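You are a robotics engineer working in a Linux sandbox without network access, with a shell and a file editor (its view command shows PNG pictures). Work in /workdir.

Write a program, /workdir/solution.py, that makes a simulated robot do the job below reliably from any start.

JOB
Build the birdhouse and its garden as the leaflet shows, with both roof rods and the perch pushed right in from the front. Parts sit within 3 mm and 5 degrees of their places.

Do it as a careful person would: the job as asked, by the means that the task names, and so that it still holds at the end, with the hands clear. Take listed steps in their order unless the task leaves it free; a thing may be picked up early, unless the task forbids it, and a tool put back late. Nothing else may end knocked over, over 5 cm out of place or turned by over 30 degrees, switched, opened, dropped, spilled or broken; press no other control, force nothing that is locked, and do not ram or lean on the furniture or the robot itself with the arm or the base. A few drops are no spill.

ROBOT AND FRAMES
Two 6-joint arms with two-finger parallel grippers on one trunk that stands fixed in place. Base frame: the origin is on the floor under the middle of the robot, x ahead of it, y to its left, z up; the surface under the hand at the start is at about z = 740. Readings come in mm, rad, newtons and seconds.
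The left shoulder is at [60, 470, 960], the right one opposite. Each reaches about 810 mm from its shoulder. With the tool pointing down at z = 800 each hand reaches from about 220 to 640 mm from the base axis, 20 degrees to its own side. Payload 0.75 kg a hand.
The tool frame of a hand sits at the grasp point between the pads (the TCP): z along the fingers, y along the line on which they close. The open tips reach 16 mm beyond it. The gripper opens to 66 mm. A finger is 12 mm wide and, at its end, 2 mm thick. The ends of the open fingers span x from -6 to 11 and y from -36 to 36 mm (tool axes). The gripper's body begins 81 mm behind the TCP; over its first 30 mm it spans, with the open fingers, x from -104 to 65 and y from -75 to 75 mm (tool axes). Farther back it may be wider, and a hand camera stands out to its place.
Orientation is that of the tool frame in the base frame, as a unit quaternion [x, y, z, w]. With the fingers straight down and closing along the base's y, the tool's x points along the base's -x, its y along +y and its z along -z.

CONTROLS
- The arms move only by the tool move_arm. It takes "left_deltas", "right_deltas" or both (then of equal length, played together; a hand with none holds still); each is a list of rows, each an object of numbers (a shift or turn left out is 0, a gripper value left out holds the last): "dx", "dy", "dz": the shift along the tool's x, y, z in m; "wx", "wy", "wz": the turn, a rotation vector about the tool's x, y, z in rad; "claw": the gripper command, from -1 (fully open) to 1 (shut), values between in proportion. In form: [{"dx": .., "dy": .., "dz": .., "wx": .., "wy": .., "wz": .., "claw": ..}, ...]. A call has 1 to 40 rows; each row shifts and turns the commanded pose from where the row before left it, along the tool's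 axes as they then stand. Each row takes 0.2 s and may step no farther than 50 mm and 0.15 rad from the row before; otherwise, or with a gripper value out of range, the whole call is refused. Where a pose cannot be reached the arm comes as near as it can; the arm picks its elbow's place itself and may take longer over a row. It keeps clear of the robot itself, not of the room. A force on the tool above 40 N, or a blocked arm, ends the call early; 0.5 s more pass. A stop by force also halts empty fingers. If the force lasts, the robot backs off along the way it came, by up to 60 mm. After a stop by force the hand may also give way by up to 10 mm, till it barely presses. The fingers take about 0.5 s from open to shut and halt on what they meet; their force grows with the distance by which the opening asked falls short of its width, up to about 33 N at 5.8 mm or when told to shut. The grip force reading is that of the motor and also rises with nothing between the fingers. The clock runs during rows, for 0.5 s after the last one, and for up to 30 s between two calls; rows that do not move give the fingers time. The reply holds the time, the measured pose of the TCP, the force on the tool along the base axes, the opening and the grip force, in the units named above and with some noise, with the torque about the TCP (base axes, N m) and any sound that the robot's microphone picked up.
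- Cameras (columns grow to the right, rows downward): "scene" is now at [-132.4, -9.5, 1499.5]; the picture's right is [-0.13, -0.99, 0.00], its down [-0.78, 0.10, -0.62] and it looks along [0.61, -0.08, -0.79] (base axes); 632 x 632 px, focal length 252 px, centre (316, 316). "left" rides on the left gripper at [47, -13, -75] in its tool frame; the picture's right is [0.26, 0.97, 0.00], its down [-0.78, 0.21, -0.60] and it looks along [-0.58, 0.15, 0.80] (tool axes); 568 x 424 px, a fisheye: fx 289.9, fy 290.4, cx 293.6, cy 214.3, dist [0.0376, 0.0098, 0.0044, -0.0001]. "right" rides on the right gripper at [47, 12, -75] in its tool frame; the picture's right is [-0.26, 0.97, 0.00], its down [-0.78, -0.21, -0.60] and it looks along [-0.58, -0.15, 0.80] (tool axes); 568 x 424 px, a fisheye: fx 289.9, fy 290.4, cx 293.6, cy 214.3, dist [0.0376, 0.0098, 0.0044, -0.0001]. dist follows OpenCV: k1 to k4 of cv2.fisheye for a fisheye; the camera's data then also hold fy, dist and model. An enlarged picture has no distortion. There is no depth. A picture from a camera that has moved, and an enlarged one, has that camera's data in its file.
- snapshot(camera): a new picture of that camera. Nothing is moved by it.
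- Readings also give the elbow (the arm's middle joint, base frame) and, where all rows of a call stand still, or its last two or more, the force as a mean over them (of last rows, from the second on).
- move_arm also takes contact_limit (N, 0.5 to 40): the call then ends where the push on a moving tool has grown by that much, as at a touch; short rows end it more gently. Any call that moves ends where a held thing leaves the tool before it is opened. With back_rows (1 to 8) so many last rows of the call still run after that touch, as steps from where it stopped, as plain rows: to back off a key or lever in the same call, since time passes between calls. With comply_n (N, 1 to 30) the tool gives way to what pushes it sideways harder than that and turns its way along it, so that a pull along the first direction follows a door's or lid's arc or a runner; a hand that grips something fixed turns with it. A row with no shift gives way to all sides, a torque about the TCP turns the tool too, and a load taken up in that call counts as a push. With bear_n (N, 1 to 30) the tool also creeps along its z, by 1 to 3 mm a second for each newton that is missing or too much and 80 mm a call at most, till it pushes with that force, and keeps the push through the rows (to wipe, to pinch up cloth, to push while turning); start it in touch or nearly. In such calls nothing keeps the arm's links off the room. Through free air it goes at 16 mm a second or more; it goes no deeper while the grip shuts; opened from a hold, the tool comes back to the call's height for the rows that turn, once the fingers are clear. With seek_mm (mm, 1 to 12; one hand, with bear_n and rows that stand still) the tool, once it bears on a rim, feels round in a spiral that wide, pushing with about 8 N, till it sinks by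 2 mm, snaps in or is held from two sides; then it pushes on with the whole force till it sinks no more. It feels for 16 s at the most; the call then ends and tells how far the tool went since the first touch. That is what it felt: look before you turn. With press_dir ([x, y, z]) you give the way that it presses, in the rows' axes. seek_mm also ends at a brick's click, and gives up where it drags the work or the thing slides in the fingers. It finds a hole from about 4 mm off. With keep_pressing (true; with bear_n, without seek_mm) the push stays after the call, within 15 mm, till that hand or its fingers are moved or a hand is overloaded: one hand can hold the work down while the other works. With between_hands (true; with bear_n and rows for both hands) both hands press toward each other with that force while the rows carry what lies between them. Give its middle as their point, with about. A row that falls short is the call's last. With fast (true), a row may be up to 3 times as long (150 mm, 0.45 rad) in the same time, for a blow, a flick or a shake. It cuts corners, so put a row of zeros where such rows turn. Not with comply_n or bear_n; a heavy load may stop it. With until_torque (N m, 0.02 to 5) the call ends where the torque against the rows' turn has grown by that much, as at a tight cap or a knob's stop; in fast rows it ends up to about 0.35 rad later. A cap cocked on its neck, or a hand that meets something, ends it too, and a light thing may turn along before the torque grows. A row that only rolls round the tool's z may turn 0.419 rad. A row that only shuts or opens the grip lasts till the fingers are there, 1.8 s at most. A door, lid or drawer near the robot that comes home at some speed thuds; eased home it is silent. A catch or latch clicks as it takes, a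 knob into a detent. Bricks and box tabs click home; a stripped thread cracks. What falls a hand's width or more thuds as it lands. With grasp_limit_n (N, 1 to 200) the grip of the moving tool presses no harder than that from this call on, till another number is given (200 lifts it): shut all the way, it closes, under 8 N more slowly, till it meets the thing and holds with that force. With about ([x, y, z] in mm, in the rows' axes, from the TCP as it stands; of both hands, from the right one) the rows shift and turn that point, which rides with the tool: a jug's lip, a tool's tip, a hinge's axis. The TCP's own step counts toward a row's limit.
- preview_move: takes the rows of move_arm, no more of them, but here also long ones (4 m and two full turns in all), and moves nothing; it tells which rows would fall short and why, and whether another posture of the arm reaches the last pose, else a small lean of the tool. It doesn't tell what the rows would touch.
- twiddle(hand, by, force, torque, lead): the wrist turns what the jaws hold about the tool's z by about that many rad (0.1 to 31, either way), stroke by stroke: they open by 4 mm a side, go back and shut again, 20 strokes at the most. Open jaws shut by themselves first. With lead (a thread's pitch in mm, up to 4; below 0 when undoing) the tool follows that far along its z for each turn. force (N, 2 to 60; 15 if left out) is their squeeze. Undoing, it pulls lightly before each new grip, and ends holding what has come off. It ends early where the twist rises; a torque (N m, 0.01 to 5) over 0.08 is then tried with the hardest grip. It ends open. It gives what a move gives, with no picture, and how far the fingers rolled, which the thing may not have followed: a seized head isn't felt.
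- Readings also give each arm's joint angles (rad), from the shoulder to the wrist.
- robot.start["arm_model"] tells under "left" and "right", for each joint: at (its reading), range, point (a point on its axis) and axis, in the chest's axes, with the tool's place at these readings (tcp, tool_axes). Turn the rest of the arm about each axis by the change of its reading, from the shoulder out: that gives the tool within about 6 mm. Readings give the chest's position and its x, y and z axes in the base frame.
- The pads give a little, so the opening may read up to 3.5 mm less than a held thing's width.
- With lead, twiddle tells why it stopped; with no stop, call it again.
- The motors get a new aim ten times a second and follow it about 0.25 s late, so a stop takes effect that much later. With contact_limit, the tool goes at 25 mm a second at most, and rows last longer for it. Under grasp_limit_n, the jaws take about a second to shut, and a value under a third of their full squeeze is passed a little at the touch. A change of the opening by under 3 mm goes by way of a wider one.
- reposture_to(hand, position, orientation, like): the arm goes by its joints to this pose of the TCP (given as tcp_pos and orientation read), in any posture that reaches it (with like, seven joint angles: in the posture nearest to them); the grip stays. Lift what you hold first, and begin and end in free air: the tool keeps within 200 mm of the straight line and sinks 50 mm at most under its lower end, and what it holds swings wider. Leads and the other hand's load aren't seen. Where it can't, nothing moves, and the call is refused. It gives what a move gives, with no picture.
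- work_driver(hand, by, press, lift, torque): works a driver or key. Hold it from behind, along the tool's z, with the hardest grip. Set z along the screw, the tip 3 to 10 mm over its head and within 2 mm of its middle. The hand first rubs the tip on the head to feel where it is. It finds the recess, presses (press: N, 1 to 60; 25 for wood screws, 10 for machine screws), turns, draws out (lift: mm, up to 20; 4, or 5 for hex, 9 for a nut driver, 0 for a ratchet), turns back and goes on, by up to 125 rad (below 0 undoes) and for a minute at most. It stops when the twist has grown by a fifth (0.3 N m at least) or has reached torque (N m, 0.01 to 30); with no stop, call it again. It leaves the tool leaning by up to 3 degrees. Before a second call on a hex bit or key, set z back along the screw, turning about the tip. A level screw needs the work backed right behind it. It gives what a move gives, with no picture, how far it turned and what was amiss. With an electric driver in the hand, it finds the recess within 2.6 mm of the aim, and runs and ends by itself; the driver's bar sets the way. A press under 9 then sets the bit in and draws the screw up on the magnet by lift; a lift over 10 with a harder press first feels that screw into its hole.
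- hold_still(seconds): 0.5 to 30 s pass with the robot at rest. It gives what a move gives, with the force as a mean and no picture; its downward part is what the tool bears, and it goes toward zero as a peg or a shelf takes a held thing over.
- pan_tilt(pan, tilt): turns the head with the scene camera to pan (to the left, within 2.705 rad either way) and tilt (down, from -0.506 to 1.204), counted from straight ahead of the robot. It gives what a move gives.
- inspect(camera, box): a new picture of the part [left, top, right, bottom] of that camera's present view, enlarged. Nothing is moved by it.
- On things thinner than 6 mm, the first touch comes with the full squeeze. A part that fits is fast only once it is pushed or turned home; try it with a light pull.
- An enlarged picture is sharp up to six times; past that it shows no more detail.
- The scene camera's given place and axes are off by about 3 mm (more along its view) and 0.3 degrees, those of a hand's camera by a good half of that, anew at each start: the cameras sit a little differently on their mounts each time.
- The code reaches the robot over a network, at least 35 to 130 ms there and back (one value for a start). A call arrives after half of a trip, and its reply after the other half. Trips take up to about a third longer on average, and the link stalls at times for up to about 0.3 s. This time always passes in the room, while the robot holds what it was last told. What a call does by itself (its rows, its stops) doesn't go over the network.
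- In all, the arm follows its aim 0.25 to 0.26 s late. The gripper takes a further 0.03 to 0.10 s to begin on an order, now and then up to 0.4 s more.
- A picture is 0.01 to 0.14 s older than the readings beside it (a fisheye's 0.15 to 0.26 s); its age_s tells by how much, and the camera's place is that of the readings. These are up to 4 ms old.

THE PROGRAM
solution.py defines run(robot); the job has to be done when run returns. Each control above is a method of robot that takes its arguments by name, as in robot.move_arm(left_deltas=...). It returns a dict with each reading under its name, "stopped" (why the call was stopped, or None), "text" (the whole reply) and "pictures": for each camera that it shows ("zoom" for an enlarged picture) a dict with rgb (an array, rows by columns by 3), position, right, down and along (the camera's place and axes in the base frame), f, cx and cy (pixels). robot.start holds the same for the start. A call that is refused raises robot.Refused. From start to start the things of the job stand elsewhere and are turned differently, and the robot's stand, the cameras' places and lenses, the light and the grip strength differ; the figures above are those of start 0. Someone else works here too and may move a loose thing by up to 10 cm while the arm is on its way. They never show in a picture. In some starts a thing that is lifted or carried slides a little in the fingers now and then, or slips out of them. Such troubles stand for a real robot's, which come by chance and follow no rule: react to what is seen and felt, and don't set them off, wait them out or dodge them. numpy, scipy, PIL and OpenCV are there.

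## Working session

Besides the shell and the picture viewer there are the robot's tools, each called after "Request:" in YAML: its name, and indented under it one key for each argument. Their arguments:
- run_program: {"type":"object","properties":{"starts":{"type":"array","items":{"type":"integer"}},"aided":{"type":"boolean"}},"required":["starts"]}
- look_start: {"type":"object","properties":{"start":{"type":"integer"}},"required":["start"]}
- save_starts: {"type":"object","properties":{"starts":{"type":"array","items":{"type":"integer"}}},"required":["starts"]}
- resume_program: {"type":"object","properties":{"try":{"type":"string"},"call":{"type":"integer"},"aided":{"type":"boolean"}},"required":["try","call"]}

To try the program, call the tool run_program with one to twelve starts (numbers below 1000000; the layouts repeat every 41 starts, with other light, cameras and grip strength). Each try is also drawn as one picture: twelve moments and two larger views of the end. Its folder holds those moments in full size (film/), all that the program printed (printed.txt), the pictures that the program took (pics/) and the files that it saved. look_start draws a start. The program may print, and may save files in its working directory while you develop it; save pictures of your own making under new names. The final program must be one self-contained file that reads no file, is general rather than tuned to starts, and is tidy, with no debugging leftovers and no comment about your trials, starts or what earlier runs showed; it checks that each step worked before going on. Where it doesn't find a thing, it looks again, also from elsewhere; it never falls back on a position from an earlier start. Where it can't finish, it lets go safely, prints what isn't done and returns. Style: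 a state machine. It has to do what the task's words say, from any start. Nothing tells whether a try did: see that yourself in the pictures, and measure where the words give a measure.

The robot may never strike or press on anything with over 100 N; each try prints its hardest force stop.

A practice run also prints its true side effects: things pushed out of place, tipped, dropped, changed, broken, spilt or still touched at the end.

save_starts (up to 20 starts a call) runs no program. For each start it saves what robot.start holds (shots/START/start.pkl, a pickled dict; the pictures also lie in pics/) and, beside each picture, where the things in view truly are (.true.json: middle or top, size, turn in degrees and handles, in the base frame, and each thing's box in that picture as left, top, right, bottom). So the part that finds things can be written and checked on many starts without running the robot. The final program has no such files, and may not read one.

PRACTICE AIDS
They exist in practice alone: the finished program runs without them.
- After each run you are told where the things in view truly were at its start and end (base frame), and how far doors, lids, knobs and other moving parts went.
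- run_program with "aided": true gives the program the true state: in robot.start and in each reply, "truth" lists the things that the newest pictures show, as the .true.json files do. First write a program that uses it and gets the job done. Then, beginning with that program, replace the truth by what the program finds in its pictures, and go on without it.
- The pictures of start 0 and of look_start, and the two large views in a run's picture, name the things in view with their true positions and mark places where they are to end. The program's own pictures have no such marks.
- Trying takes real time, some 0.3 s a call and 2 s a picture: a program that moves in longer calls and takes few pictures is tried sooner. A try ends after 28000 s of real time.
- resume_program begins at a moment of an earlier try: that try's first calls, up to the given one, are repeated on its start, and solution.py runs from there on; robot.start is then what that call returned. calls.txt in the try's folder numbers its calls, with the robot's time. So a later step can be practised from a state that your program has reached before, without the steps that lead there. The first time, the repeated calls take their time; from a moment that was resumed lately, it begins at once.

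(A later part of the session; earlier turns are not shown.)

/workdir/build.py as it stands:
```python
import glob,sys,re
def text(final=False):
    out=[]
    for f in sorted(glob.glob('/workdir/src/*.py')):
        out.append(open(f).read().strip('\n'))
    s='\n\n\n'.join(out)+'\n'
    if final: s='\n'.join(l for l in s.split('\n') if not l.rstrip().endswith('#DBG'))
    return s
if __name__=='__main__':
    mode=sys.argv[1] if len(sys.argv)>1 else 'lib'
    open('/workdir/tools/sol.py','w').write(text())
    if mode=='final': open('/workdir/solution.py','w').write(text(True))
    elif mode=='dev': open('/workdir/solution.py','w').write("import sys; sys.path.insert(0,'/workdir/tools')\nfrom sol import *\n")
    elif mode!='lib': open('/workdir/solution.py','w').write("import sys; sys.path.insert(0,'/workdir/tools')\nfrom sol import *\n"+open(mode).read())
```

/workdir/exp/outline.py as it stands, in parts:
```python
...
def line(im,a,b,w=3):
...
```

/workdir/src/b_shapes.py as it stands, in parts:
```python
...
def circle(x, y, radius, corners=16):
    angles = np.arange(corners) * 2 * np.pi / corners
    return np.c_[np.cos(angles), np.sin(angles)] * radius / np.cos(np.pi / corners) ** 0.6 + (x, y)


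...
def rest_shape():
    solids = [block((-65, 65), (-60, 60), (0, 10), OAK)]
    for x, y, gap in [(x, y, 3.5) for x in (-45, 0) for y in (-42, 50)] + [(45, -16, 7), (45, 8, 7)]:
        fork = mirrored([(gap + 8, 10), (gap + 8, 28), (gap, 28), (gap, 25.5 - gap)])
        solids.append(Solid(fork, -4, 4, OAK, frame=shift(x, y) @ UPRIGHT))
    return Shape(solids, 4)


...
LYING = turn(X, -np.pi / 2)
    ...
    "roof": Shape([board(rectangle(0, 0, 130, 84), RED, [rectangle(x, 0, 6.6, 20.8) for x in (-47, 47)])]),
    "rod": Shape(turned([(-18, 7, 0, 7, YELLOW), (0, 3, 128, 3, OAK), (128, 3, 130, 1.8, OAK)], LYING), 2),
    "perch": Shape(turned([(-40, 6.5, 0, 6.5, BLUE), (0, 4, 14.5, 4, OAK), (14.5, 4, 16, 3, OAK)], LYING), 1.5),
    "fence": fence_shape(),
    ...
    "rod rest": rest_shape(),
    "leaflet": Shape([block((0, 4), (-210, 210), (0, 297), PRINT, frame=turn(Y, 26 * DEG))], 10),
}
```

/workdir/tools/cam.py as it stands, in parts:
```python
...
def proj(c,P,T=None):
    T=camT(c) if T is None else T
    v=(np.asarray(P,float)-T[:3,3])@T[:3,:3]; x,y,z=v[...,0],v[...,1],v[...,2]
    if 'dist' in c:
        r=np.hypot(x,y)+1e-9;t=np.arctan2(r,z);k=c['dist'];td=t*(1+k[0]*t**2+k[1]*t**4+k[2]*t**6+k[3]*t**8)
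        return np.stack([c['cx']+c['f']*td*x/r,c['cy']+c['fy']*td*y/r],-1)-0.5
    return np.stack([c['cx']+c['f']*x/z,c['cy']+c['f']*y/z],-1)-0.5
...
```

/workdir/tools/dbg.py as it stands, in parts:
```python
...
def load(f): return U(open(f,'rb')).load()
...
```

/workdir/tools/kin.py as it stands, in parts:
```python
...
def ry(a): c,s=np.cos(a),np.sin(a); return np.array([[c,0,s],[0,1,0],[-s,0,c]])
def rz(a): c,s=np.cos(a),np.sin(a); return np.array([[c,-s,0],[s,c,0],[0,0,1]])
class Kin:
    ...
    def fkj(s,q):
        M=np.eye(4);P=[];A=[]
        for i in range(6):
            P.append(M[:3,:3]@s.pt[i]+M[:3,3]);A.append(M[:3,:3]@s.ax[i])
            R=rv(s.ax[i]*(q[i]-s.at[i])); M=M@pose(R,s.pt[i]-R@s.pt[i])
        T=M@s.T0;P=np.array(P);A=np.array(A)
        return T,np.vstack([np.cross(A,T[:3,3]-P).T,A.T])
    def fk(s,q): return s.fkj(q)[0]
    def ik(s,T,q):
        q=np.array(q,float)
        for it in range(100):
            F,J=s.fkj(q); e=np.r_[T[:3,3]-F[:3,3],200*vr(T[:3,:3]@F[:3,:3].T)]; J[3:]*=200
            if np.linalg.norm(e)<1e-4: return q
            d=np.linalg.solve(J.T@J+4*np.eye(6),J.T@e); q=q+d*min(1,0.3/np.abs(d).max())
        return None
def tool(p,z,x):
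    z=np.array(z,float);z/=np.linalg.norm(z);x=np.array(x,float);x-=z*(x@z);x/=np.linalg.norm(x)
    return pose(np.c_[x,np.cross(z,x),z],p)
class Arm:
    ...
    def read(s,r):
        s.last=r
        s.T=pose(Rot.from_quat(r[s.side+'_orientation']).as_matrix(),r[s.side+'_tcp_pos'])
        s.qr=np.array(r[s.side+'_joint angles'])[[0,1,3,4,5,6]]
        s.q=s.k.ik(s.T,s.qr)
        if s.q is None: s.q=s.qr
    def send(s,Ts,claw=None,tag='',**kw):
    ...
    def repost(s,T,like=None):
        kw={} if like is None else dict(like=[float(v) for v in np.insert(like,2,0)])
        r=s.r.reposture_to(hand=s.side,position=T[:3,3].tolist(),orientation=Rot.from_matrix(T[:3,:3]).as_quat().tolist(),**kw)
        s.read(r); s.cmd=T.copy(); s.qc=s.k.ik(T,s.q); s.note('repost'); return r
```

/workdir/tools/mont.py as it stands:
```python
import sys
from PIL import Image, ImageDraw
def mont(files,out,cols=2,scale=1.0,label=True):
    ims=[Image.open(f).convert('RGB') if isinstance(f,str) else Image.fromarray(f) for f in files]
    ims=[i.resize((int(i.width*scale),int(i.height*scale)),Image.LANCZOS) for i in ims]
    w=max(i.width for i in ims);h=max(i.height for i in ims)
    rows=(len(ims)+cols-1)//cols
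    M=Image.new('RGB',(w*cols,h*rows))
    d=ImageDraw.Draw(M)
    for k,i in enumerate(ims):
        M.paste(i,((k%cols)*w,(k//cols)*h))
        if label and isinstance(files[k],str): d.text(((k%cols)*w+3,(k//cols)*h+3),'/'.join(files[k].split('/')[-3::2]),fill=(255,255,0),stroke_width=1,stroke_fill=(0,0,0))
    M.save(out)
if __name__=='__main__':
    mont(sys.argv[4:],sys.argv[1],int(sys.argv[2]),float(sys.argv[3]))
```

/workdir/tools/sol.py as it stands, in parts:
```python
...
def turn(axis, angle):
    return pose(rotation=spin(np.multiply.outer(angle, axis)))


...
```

View /workdir/v/a.png

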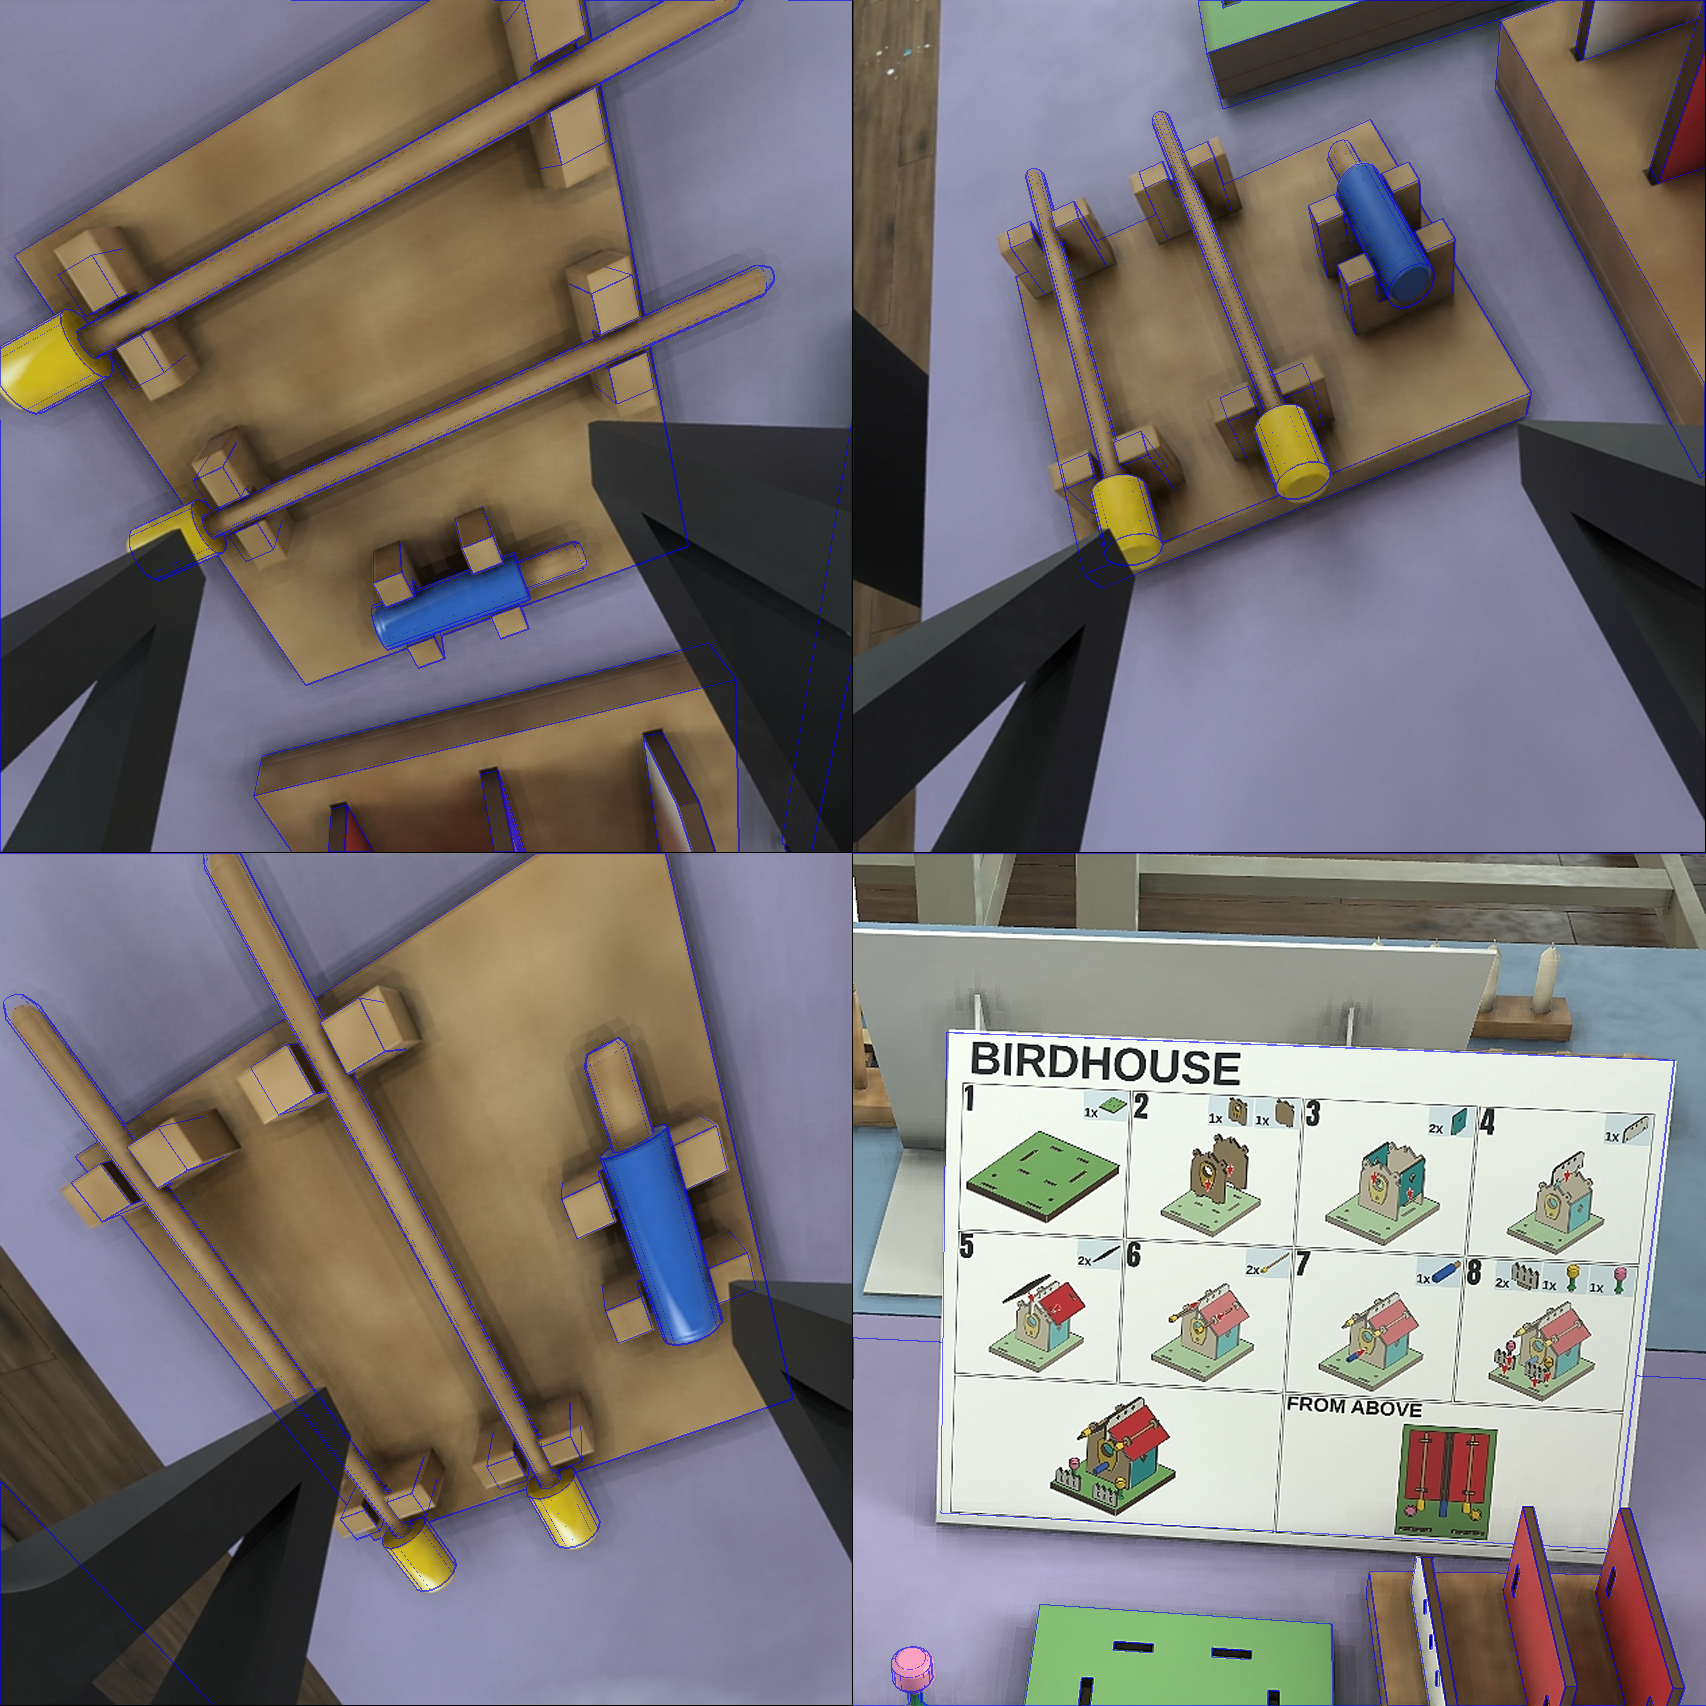

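```bash
cd /workdir && python3 - <<'EOF'
p='/workdir/src/b_shapes.py';s=open(p).read()
s=s.replace("[(gap + 8, 10), (gap + 8, 28), (gap, 28), (gap, 25.5 - gap)]","[(15, 10), (15, 28), (gap, 28), (gap, 25.4 - gap)]")
s=s.replace("[(-18, 7, 0, 7, YELLOW), (0, 3, 128, 3, OAK), (128, 3, 130, 1.8, OAK)], LYING), 2)","[(-20, 5.6, -18.5, 7, YELLOW), (-18.5, 7, 0, 7, YELLOW),\n                         (0, 3, 126.5, 3, OAK), (126.5, 3, 128, 2, OAK)], LYING), 2)")
s=s.replace("[(-40, 6.5, 0, 6.5, BLUE), (0, 4, 14.5, 4, OAK),","[(-40, 5.1, -38.5, 6.5, BLUE), (-38.5, 6.5, 0, 6.5, BLUE),\n                           (0, 4, 14.5, 4, OAK),")
s=s.replace("turn(Y, 26 * DEG)","turn(Y, 28 * DEG)")
open(p,'w').write(s)
p='/workdir/src/c_world.py';s=open(p).read()
s=s.replace("-52, 25","-50, 25")
open(p,'w').write(s)
EOF
cat > solution.py <<'EOF'
import sys; sys.path.insert(0,'/workdir/tools')
from cam import *
import pickle
def run(robot):
    A=Arm(robot,'right'); L=Arm(robot,'left'); out=[]
    rng=np.random.default_rng(1)
    for M,O,s in ((A,L,-1),(L,A,1)):
        O.line(tool([300,-s*450,1100],[0,0,-1],[-1,0,0]))
        n=0
        while n<14:
            T=tool([rng.uniform(280,520),s*rng.uniform(-60,380),rng.uniform(930,960)],[rng.uniform(-.3,1),-s*rng.uniform(-.3,1),-1],[-1,rng.uniform(-2,2),0])
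            q=M.k.ik(T,M.q)
            if q is None or q[4]<0.4 or q[2]<0.6: continue
            try: M.repost(T,M.q)
            except robot.Refused as e: print(str(e)[:150]); continue
            n+=1;q=M.qc.copy()
            d=rng.choice([-1,1],6)
            for sg in (1,-1):
                w=np.array([10,40,30,20,20,15])*1e-3*d*sg
                r=M.send([M.k.fk(q-a*w) for a in (1,1,0,0,0,0)])
                out.append(dict(side=M.side,qc=q,q=M.q,d=d*sg,T=M.T,J=M.k.fkj(M.q)[1],F=np.r_[r[M.side+'_wrist_force'],r[M.side+'_ft_torque']],text=r['text'],keys=list(r)))
    pickle.dump(out,open('log.pkl','wb'))
EOF
```

```text
(no output)
```

Request:
run_program:
  starts: [1,2,3,4]

```text
start 1: the simulator could not run this start; take another

start 2: the simulator could not run this start; take another

start 3: the simulator could not run this start; take another

start 4: the simulator could not run this start; take another
```

```bash
cd /workdir && ls -la runs | tail -8; ls -la runs/012* 2>/dev/null; free -m; ps aux --sort=-%mem | head -8
```

```text
drwxr-xr-x  4 agent agent 4096 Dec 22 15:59 008_start5
drwxr-xr-x  4 agent agent 4096 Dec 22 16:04 009_start5
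drwxr-xr-x  4 agent agent 4096 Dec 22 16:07 010_start6
drwxr-xr-x  4 agent agent 4096 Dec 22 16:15 011_start6
drwxr-xr-x  4 agent agent 4096 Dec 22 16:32 012_start1
drwxr-xr-x  4 agent agent 4096 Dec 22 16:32 012_start2
drwxr-xr-x  4 agent agent 4096 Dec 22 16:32 012_start3
drwxr-xr-x  4 agent agent 4096 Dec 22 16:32 012_start4
runs/012_start1:
total 20
drwxr-xr-x  4 agent agent 4096 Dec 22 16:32 .
drwxr-xr-x 19 agent agent 4096 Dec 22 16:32 ..
drwxr-xr-x  2 agent agent 4096 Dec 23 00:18 .link
drwxr-xr-x  2 agent agent 4096 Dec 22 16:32 pics
-rw-r--r--  1 agent agent    0 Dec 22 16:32 printed.txt
-rw-r--r--  1 agent agent 1091 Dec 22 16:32 solution.py

runs/012_start2:
total 20
drwxr-xr-x  4 agent agent 4096 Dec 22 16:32 .
drwxr-xr-x 19 agent agent 4096 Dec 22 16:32 ..
drwxr-xr-x  2 agent agent 4096 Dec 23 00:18 .link
drwxr-xr-x  2 agent agent 4096 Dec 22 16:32 pics
-rw-r--r--  1 agent agent    0 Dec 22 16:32 printed.txt
-rw-r--r--  1 agent agent 1091 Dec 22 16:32 solution.py

runs/012_start3:
total 20
drwxr-xr-x  4 agent agent 4096 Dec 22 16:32 .
drwxr-xr-x 19 agent agent 4096 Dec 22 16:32 ..
drwxr-xr-x  2 agent agent 4096 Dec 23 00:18 .link
drwxr-xr-x  2 agent agent 4096 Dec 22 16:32 pics
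-rw-r--r--  1 agent agent    0 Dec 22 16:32 printed.txt
-rw-r--r--  1 agent agent 1091 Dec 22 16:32 solution.py

runs/012_start4:
total 20
drwxr-xr-x  4 agent agent 4096 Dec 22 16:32 .
drwxr-xr-x 19 agent agent 4096 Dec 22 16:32 ..
drwxr-xr-x  2 agent agent 4096 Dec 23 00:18 .link
drwxr-xr-x  2 agent agent 4096 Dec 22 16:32 pics
-rw-r--r--  1 agent agent    0 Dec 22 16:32 printed.txt
-rw-r--r--  1 agent agent 1091 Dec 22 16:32 solution.py
               total        used        free      shared  buff/cache   available
Mem:            3984         250        3807          13         101        3734
Swap:              0           0           0
USER       PID %CPU %MEM    VSZ   RSS TTY      STAT START   TIME COMMAND
root         1  0.2  0.3  64724 12688 ?        S<Ll Dec22   1:18 /process_api --firecracker-init --addr 0.0.0.0:2024 --max-ws-buffer-size 32768 --block-local-connections --log-vsock-port 5002 --control-vsock-port 5001 --listen-vsock-port 2024 --tcp-readiness-only --auth-required
agent      443  0.0  0.1   5976  5024 ?        Ss   Dec22   0:00 bash /dev/fd/3
agent     2347  0.0  0.1   7112  4236 ?        R    00:19   0:00 ps aux --sort=-%mem
agent     2348  0.0  0.0   7696  3320 ?        S    00:19   0:00 head -8
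agent     2339  0.0  0.0   5976  3204 ?        S    00:19   0:00 bash /dev/fd/3
agent     2340  0.0  0.0   5716  2908 ?        S    00:19   0:00 bash /dev/fd/3
```

```bash
cd /workdir && ls -la runs/012_start1/pics && cat > /tmp/t.py <<'EOF'
import sys; sys.path.insert(0,'/workdir/tools')
from cam import *
import pickle
class R: start=pickle.load(open('/workdir/shots/1/start.pkl','rb'))
rng=np.random.default_rng(1)
for side,s in (('right',-1),('left',1)):
    M=Arm(R,side);n=0
    for k in range(200):
        T=tool([rng.uniform(280,520),s*rng.uniform(-60,380),rng.uniform(930,960)],[rng.uniform(-.3,1),-s*rng.uniform(-.3,1),-1],[-1,rng.uniform(-2,2),0])
        q=M.k.ik(T,M.q)
        if q is None or q[4]<0.4 or q[2]<0.6: continue
        n+=1;M.q=q;rng.choice([-1,1],6)
        if n==14: break
    print(side,n,k,M.q)
EOF
timeout 100 python3 /tmp/t.py
python3 - <<'EOF'
p='/workdir/build.py';s=open(p).read()
s=s[:s.index("if __name__")]+'''HEAD="""import sys,signal,os,threading,faulthandler
def _stop(*a): raise SystemExit('watchdog')
try: signal.signal(signal.SIGALRM,_stop); signal.alarm(%d)
except ValueError: pass
faulthandler.dump_traceback_later(%d+20,exit=True,file=open('hang.txt','w'))
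"""
if __name__=='__main__':
    mode=sys.argv[1] if len(sys.argv)>1 else 'lib'
    limit=int(sys.argv[2]) if len(sys.argv)>2 else 300
    open('/workdir/tools/sol.py','w').write(text())
    head=HEAD%(limit,limit)+"sys.path.insert(0,'/workdir/tools')\\n"
    if mode=='final': open('/workdir/solution.py','w').write(text(True))
    elif mode=='dev': open('/workdir/solution.py','w').write(head+"from sol import *\\n")
    elif mode!='lib': open('/workdir/solution.py','w').write(head+open(mode).read())
'''
open(p,'w').write(s)
s=open('/workdir/solution.py').read()
s=s.replace("while n<14:","for attempt in range(20):").replace("print(str(e)[:150]); continue","open('log.txt','a').write(str(e)[:300]+'\\n'); continue").replace("    pickle.dump(out,","                pickle.dump(out,")
open('/workdir/exp/sag.py','w').write(s)
EOF
python3 build.py exp/sag.py 240; cat solution.py | head -12
```

```text
total 1188
drwxr-xr-x 2 agent agent   4096 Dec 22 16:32 .
drwxr-xr-x 4 agent agent   4096 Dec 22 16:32 ..
-rw-r--r-- 1 agent agent    269 Jan  1  1970 000_left.json
-rw-r--r-- 1 agent agent 339092 Jan  1  1970 000_left.png
-rw-r--r-- 1 agent agent    274 Jan  1  1970 000_right.json
-rw-r--r-- 1 agent agent 320184 Jan  1  1970 000_right.png
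-rw-r--r-- 1 agent agent    195 Jan  1  1970 000_scene.json
-rw-r--r-- 1 agent agent 530786 Jan  1  1970 000_scene.png
right 14 20 [0.65792488 0.32560306 1.61754681 0.24596164 0.55380951 0.68595305]
left 14 19 [ 0.56846456 -0.20562091  2.27557218 -0.31637139  1.06691897  0.20452303]
import sys,signal,os,threading,faulthandler
def _stop(*a): raise SystemExit('watchdog')
try: signal.signal(signal.SIGALRM,_stop); signal.alarm(240)
except ValueError: pass
faulthandler.dump_traceback_later(240+20,exit=True,file=open('hang.txt','w'))
sys.path.insert(0,'/workdir/tools')
import sys; sys.path.insert(0,'/workdir/tools')
from cam import *
import pickle
def run(robot):
    A=Arm(robot,'right'); L=Arm(robot,'left'); out=[]
    rng=np.random.default_rng(1)
```

Request:
run_program:
  starts: [1,2,3]

```text
start 1: the program ran to its end; ended at 123 s after 65 calls; force stops 0; side effects: none; picture: runs/013_start1/film.png
truly, at the start (base frame, mm): birdhouse floor middle [515.0, 57.0, 749.0], turned 175.0 degrees; plain gable middle [509.0, 396.0, 818.0], turned 1.0 degrees; entrance gable middle [510.0, 339.0, 818.0], turned 1.0 degrees; side wall middle [512.0, 288.0, 796.0], turned 1.0 degrees; roof panel middle [524.0, -171.0, 787.0], turned 174.0 degrees; side wall middle [513.0, 234.0, 796.0], turned 1.0 degrees; roof panel middle [523.0, -225.0, 787.0], turned 174.0 degrees; ridge board middle [525.0, -117.0, 771.0], turned -1.0 degrees; picket fence middle [370.0, 296.0, 770.0], turned -3.0 degrees; wooden tulip middle [331.0, -17.0, 767.0], turned 163.0 degrees; picket fence middle [368.0, 246.0, 770.0], turned -3.0 degrees; wooden tulip middle [320.0, 127.0, 767.0], turned -107.0 degrees; roof rod middle [322.0, -171.0, 765.0], turned 3.0 degrees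; roof rod middle [277.0, -173.0, 765.0], turned 3.0 degrees; perch middle [367.0, -170.0, 765.0], turned 3.0 degrees; rod rest middle [321.0, -175.0, 754.0], turned 3.0 degrees
truly, at the end (base frame, mm): birdhouse floor middle [515.0, 57.0, 749.0], turned 175.0 degrees; plain gable middle [509.0, 396.0, 818.0], turned 1.0 degrees; entrance gable middle [510.0, 339.0, 818.0], turned 1.0 degrees; side wall middle [512.0, 288.0, 796.0], turned 1.0 degrees; roof panel middle [524.0, -171.0, 787.0], turned 174.0 degrees; side wall middle [513.0, 234.0, 796.0], turned 1.0 degrees; roof panel middle [523.0, -225.0, 787.0], turned 174.0 degrees; ridge board middle [525.0, -117.0, 771.0], turned -1.0 degrees; picket fence middle [370.0, 296.0, 770.0], turned -3.0 degrees; wooden tulip middle [331.0, -17.0, 767.0], turned 163.0 degrees; picket fence middle [368.0, 246.0, 770.0], turned -3.0 degrees; wooden tulip middle [320.0, 127.0, 767.0], turned -107.0 degrees; roof rod middle [322.0, -171.0, 765.0], turned 3.0 degrees; roof rod middle [277.0, -173.0, 765.0], turned 3.0 degrees; perch middle [367.0, -170.0, 765.0], turned 3.0 degrees; garden holder middle [371.0, 321.0, 747.0], turned -93.0 degrees

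start 2: the program ran to its end; ended at 118 s after 65 calls; force stops 0; side effects: none; picture: runs/013_start2/film.png
truly, at the start (base frame, mm): birdhouse floor middle [537.0, 28.0, 749.0], turned -73.0 degrees; plain gable middle [618.0, 426.0, 818.0], turned -7.0 degrees; entrance gable middle [611.0, 369.0, 818.0], turned -7.0 degrees; side wall middle [605.0, 319.0, 796.0], turned -7.0 degrees; roof panel middle [631.0, -246.0, 787.0], turned -177.0 degrees; side wall middle [599.0, 265.0, 796.0], turned -7.0 degrees; roof panel middle [638.0, -299.0, 787.0], turned -177.0 degrees; ridge board middle [623.0, -192.0, 771.0], turned 8.0 degrees; picket fence middle [435.0, 248.0, 770.0], turned 3.0 degrees; wooden tulip middle [665.0, 202.0, 767.0], turned -175.0 degrees; picket fence middle [438.0, 198.0, 770.0], turned 3.0 degrees; wooden tulip middle [361.0, 132.0, 767.0], turned -154.0 degrees; roof rod middle [435.0, -229.0, 765.0], turned -9.0 degrees; roof rod middle [391.0, -222.0, 765.0], turned -9.0 degrees; perch middle [497.0, -200.0, 756.0], turned -124.0 degrees; rod rest middle [434.0, -233.0, 754.0], turned -9.0 degrees
truly, at the end (base frame, mm): birdhouse floor middle [537.0, 28.0, 749.0], turned -73.0 degrees; plain gable middle [618.0, 426.0, 818.0], turned -7.0 degrees; entrance gable middle [611.0, 369.0, 818.0], turned -7.0 degrees; side wall middle [605.0, 319.0, 796.0], turned -7.0 degrees; roof panel middle [631.0, -246.0, 787.0], turned -177.0 degrees; side wall middle [599.0, 265.0, 796.0], turned -7.0 degrees; roof panel middle [638.0, -299.0, 787.0], turned -177.0 degrees; ridge board middle [623.0, -192.0, 771.0], turned 8.0 degrees; picket fence middle [435.0, 248.0, 770.0], turned 3.0 degrees; wooden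 tulip middle [665.0, 202.0, 767.0], turned -175.0 degrees; picket fence middle [438.0, 198.0, 770.0], turned 3.0 degrees; wooden tulip middle [361.0, 132.0, 767.0], turned -154.0 degrees; roof rod middle [435.0, -229.0, 765.0], turned -9.0 degrees; roof rod middle [391.0, -222.0, 765.0], turned -9.0 degrees; perch middle [497.0, -200.0, 756.0], turned -124.0 degrees; garden holder middle [434.0, 273.0, 747.0], turned -87.0 degrees

start 3: the program ran to its end; ended at 120 s after 65 calls; force stops 0; side effects: none; picture: runs/013_start3/film.png
truly, at the start (base frame, mm): birdhouse floor middle [552.0, -62.0, 749.0], turned -90.0 degrees; plain gable middle [595.0, 262.0, 818.0], turned 6.0 degrees; entrance gable middle [601.0, 206.0, 818.0], turned 6.0 degrees; side wall middle [607.0, 155.0, 796.0], turned 6.0 degrees; roof panel middle [618.0, -292.0, 787.0], turned 170.0 degrees; side wall middle [613.0, 101.0, 796.0], turned 6.0 degrees; roof panel middle [614.0, -346.0, 787.0], turned 170.0 degrees; ridge board middle [622.0, -239.0, 771.0], turned -5.0 degrees; picket fence middle [429.0, 171.0, 770.0], turned -5.0 degrees; wooden tulip middle [405.0, -95.0, 767.0], turned 114.0 degrees; picket fence middle [425.0, 122.0, 770.0], turned -5.0 degrees; wooden tulip middle [449.0, 56.0, 767.0], turned 107.0 degrees; roof rod middle [426.0, -311.0, 765.0], turned -1.0 degrees; roof rod middle [381.0, -310.0, 765.0], turned -1.0 degrees; perch middle [471.0, -312.0, 765.0], turned -1.0 degrees; rod rest middle [425.0, -315.0, 754.0], turned -1.0 degrees
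truly, at the end (base frame, mm): birdhouse floor middle [552.0, -62.0, 749.0], turned -90.0 degrees; plain gable middle [595.0, 262.0, 818.0], turned 6.0 degrees; entrance gable middle [601.0, 206.0, 818.0], turned 6.0 degrees; side wall middle [607.0, 155.0, 796.0], turned 6.0 degrees; roof panel middle [618.0, -292.0, 787.0], turned 170.0 degrees; side wall middle [613.0, 101.0, 796.0], turned 6.0 degrees; roof panel middle [614.0, -346.0, 787.0], turned 170.0 degrees; ridge board middle [622.0, -239.0, 771.0], turned -5.0 degrees; picket fence middle [429.0, 171.0, 770.0], turned -5.0 degrees; wooden tulip middle [405.0, -95.0, 767.0], turned 114.0 degrees; picket fence middle [425.0, 122.0, 770.0], turned -5.0 degrees; wooden tulip middle [449.0, 56.0, 767.0], turned 107.0 degrees; roof rod middle [426.0, -311.0, 765.0], turned -1.0 degrees; roof rod middle [381.0, -310.0, 765.0], turned -1.0 degrees; perch middle [471.0, -312.0, 765.0], turned -1.0 degrees; garden holder middle [432.0, 196.0, 747.0], turned -95.0 degrees
```

```bash
cd /workdir; sort runs/013_start1/log.txt | uniq -c | cut -c1-330; cat > exp/sagfit.py <<'EOF'
import sys; sys.path.insert(0,'/workdir/tools')
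from cam import *
import pickle
np.set_printoptions(precision=2,suppress=True,linewidth=160)
Z=np.array([0,0,1.])
def tau(q):
    U=rz(q[0])@ry(q[1]);F=U@ry(q[2]);Rl=F@rz(q[3]);T=Rl@ry(q[4])@rz(q[5])
    h=0.077*T[:,2];f=0.347*F[:,2]+h;u=0.6*U@[0.17,0,0.985]+f
    return 9.8*np.array([a@np.cross(m,-Z) for a,m in ((Z,u),(U[:,1],u),(F[:,1],f),(F[:,2],h),(Rl[:,1],h),(T[:,2],0.01*T[:,0]))])
for st in (1,2,3):
  o=pickle.load(open(f'runs/013_start{st}/log.pkl','rb'))
  for side in ('right','left'):
    sg=np.array([-1,1,1,-1,1,-1]) if side=='left' else np.ones(6)
    r=[x for x in o if x['side']==side]
    E=np.array([(x['q']-x['qc'])*sg for x in r])*1e3;D=np.array([x['d']*sg for x in r]);T=np.array([tau(x['q']*sg) for x in r])
    TQ=np.array([(x['J'][:3].T@x['F'][:3]/1000+x['J'][3:].T@x['F'][3:])*sg for x in r])
    print(st,side,len(r))
    for j in range(6):
        A=np.c_[T[:,j],-D[:,j]]
        if j in(1,2): A=np.c_[A,-D[:,j]*abs(T[:,j])]
        c=np.linalg.lstsq(A,E[:,j],rcond=None)[0]
        B=np.c_[T[:,j],TQ[:,j]];c2=np.linalg.lstsq(B,E[:,j],rcond=None)[0];c3=np.linalg.lstsq(A,TQ[:,j],rcond=None)[0]
        print('  j',j,'tau %.1f'%abs(T[:,j]).mean(),c,'res %.2f'%(E[:,j]-A@c).std(),'| vs torque',c2,'res %.2f'%(E[:,j]-B@c2).std(),'| torque',c3,'res %.2f'%((TQ[:,j]-A@c3).std()))
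print(o[-1]['keys']);print(o[-1]['text'][:200])
EOF
python3 exp/sagfit.py
```

```text
1 right 14
  j 0 tau 0.0 [0.  2.3] res 2.68 | vs torque [ 0.   -0.47] res 3.53 | torque [ 0.   -0.16] res 0.74
  j 1 tau 6.7 [ 2.7  -2.31  2.59] res 4.19 | vs torque [2.18 6.48] res 12.28 | torque [ 0.09  2.26 -0.17] res 1.08
  j 2 tau 3.3 [ 2.73 16.62 -2.66] res 6.28 | vs torque [2.76 3.33] res 6.74 | torque [-0.01  4.64 -0.87] res 1.34
  j 3 tau 0.3 [8.42 2.26] res 3.79 | vs torque [7.04 8.06] res 3.26 | torque [0.17 0.14] res 0.33
  j 4 tau 0.1 [5.52 4.07] res 4.22 | vs torque [ 5.36 -0.83] res 5.73 | torque [0.57 0.08] res 1.70
  j 5 tau 0.0 [-38.11   3.43] res 4.46 | vs torque [-30.14 -39.37] res 5.17 | torque [ 0.16 -0.02] res 0.05
1 left 28
  j 0 tau 0.0 [0.   1.62] res 2.20 | vs torque [0.   0.04] res 2.73 | torque [0. 0.] res 0.61
  j 1 tau 5.6 [2.74 6.03 0.92] res 2.66 | vs torque [2.27 5.82] res 8.60 | torque [0.08 0.23 0.13] res 0.94
  j 2 tau 3.3 [ 2.75 -9.14  4.68] res 4.18 | vs torque [2.59 3.05] res 4.49 | torque [ 0.05  4.44 -0.81] res 0.86
  j 3 tau 0.3 [10.37  1.87] res 3.72 | vs torque [9.65 2.75] res 4.09 | torque [0.26 0.01] res 0.28
  j 4 tau 0.2 [2.2  2.11] res 3.57 | vs torque [ 1.98 -0.87] res 4.00 | torque [-0.14 -0.19] res 1.22
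  j 5 tau 0.0 [-76.85   2.17] res 4.43 | vs torque [-74.81  16.52] res 4.83 | torque [-0.15  0.01] res 0.06
2 right 14
  j 0 tau 0.0 [0.   3.27] res 1.74 | vs torque [0.   0.32] res 3.69 | torque [ 0.   -0.05] res 0.79
  j 1 tau 6.7 [ 3.16 11.37  0.29] res 3.30 | vs torque [2.54 7.9 ] res 9.48 | torque [ 0.08  1.48 -0.09] res 0.91
  j 2 tau 3.3 [ 1.54  4.46 -0.41] res 5.31 | vs torque [1.5  1.53] res 5.26 | torque [ 0.03  3.25 -0.58] res 1.60
  j 3 tau 0.3 [13.69  1.57] res 3.44 | vs torque [13.39  0.85] res 3.78 | torque [0.33 0.08] res 0.26
  j 4 tau 0.1 [3.5 1.8] res 4.34 | vs torque [3.46 0.59] res 4.58 | torque [-0.34 -0.08] res 1.63
  j 5 tau 0.0 [-16.49   2.34] res 3.62 | vs torque [ -8.92 -10.84] res 4.29 | torque [ 0.63 -0.  ] res 0.04
2 left 28
  j 0 tau 0.0 [0.   2.08] res 2.45 | vs torque [0.   0.17] res 3.22 | torque [0.   0.02] res 0.59
  j 1 tau 5.6 [2.84 7.24 0.81] res 3.35 | vs torque [2.35 6.25] res 9.00 | torque [0.08 0.11 0.14] res 0.97
  j 2 tau 3.3 [2.44 5.2  0.04] res 4.49 | vs torque [2.4  2.47] res 4.78 | torque [ 0.01  3.09 -0.36] res 0.80
  j 3 tau 0.3 [14.83  2.52] res 4.19 | vs torque [14.33  3.57] res 4.76 | torque [0.13 0.01] res 0.32
  j 4 tau 0.2 [5.85 3.85] res 3.18 | vs torque [5.59 0.1 ] res 4.99 | torque [-0.21  0.03] res 1.33
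  j 5 tau 0.0 [-49.41   1.57] res 4.52 | vs torque [-52.62  15.75] res 4.69 | torque [0.19 0.02] res 0.06
3 right 14
  j 0 tau 0.0 [0.   1.88] res 1.80 | vs torque [ 0.   -0.85] res 2.54 | torque [ 0.   -0.23] res 0.60
  j 1 tau 6.7 [3.03 5.5  1.18] res 3.88 | vs torque [2.55 6.67] res 10.41 | torque [ 0.07  1.19 -0.03] res 0.98
  j 2 tau 3.3 [ 1.72  7.51 -0.38] res 7.43 | vs torque [1.64 2.44] res 8.52 | torque [ 0.03  3.81 -0.74] res 1.35
  j 3 tau 0.3 [7.95 1.88] res 2.32 | vs torque [7.64 2.18] res 2.95 | torque [0.13 0.07] res 0.27
  j 4 tau 0.1 [7.3  2.13] res 4.53 | vs torque [ 7.31 -0.3 ] res 5.00 | torque [ 0.95 -0.04] res 1.51
  j 5 tau 0.0 [-31.22  -0.19] res 4.70 | vs torque [-27.   -45.34] res 4.39 | torque [ 0.1  -0.01] res 0.04
3 left 28
  j 0 tau 0.0 [0.   2.58] res 2.53 | vs torque [ 0.   -0.08] res 3.62 | torque [ 0.   -0.01] res 0.61
  j 1 tau 5.6 [2.68 3.04 1.44] res 3.78 | vs torque [2.23 5.94] res 9.34 | torque [0.08 0.55 0.05] res 0.92
  j 2 tau 3.3 [ 2.5  -2.35  2.52] res 6.39 | vs torque [2.46 2.59] res 6.79 | torque [ 0.01  2.65 -0.21] res 0.73
  j 3 tau 0.3 [16.24  2.42] res 5.34 | vs torque [15.39  5.42] res 5.64 | torque [0.15 0.03] res 0.30
  j 4 tau 0.2 [10.6   2.31] res 4.35 | vs torque [10.51 -0.03] res 4.92 | torque [-0.19  0.01] res 1.32
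  j 5 tau 0.0 [-65.65   1.41] res 7.09 | vs torque [-59.76  23.02] res 7.07 | torque [-0.27 -0.  ] res 0.06
['stopped', 'text', 'clock', 'left_tcp_pos', 'left_orientation', 'left_wrist_force', 'left_mean force', 'left_ft_torque', 'left_finger_gap', 'left_finger_force', 'left_joint angles', 'left_elbow', 'right_tcp_pos', 'right_orientation', 'right_wrist_force', 'right_mean force', 'right_ft_torque', 'right_finger_gap', 'right_finger_force', 'right_joint angles', 'right_elbow', "left joints allow a turn about the tool's z of", 'chest position', 'chest axes', 'head pan, tilt', 'pictures']
clock: 120.3
left_tcp_pos: [433.6, 355.1, 938.8]
left_orientation: [-0.469, 0.83, -0.063, 0.296]
left_wrist_force: [-0.1, -2.4, 3.0]
left_mean force: [-0.03, 0.21, 2.17]
left_ft_torque: [-0.08, 0.0, 0sort: cannot read: runs/013_start1/log.txt: No such file or directory
```

```bash
cd /workdir && cat > /tmp/t.py <<'EOF'
import sys; sys.path.insert(0,'/workdir/tools')
from cam import *
import pickle
from mont import mont
ims=[]
s=pickle.load(open('runs/011_start6/shots.pkl','rb'))
st=pickle.load(open('/workdir/shots/6/start.pkl','rb'));s2=pickle.load(open('/workdir/shots/2/start.pkl','rb'))
for c in (st['pictures']['scene'],s2['pictures']['scene'],s[9]['pic'],s[11]['pic']):
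    im=c['rgb'].copy()
    for (x,z),col in (((222,740),(255,0,0)),((200,790),(0,255,0)),((180,833),(0,0,255))):
        P=np.array([(x,y,z) for y in range(-700,700,8)]);ok=(P-c['position'])@c['along']>20
        for u in proj(c,P[ok]): cv2.circle(im,tuple(np.round(u).astype(int)),1,col,-1)
    ims.append(im)
mont(ims,'v/a.png',2,1)
EOF
python3 /tmp/t.py
```

```text
(no output)
```

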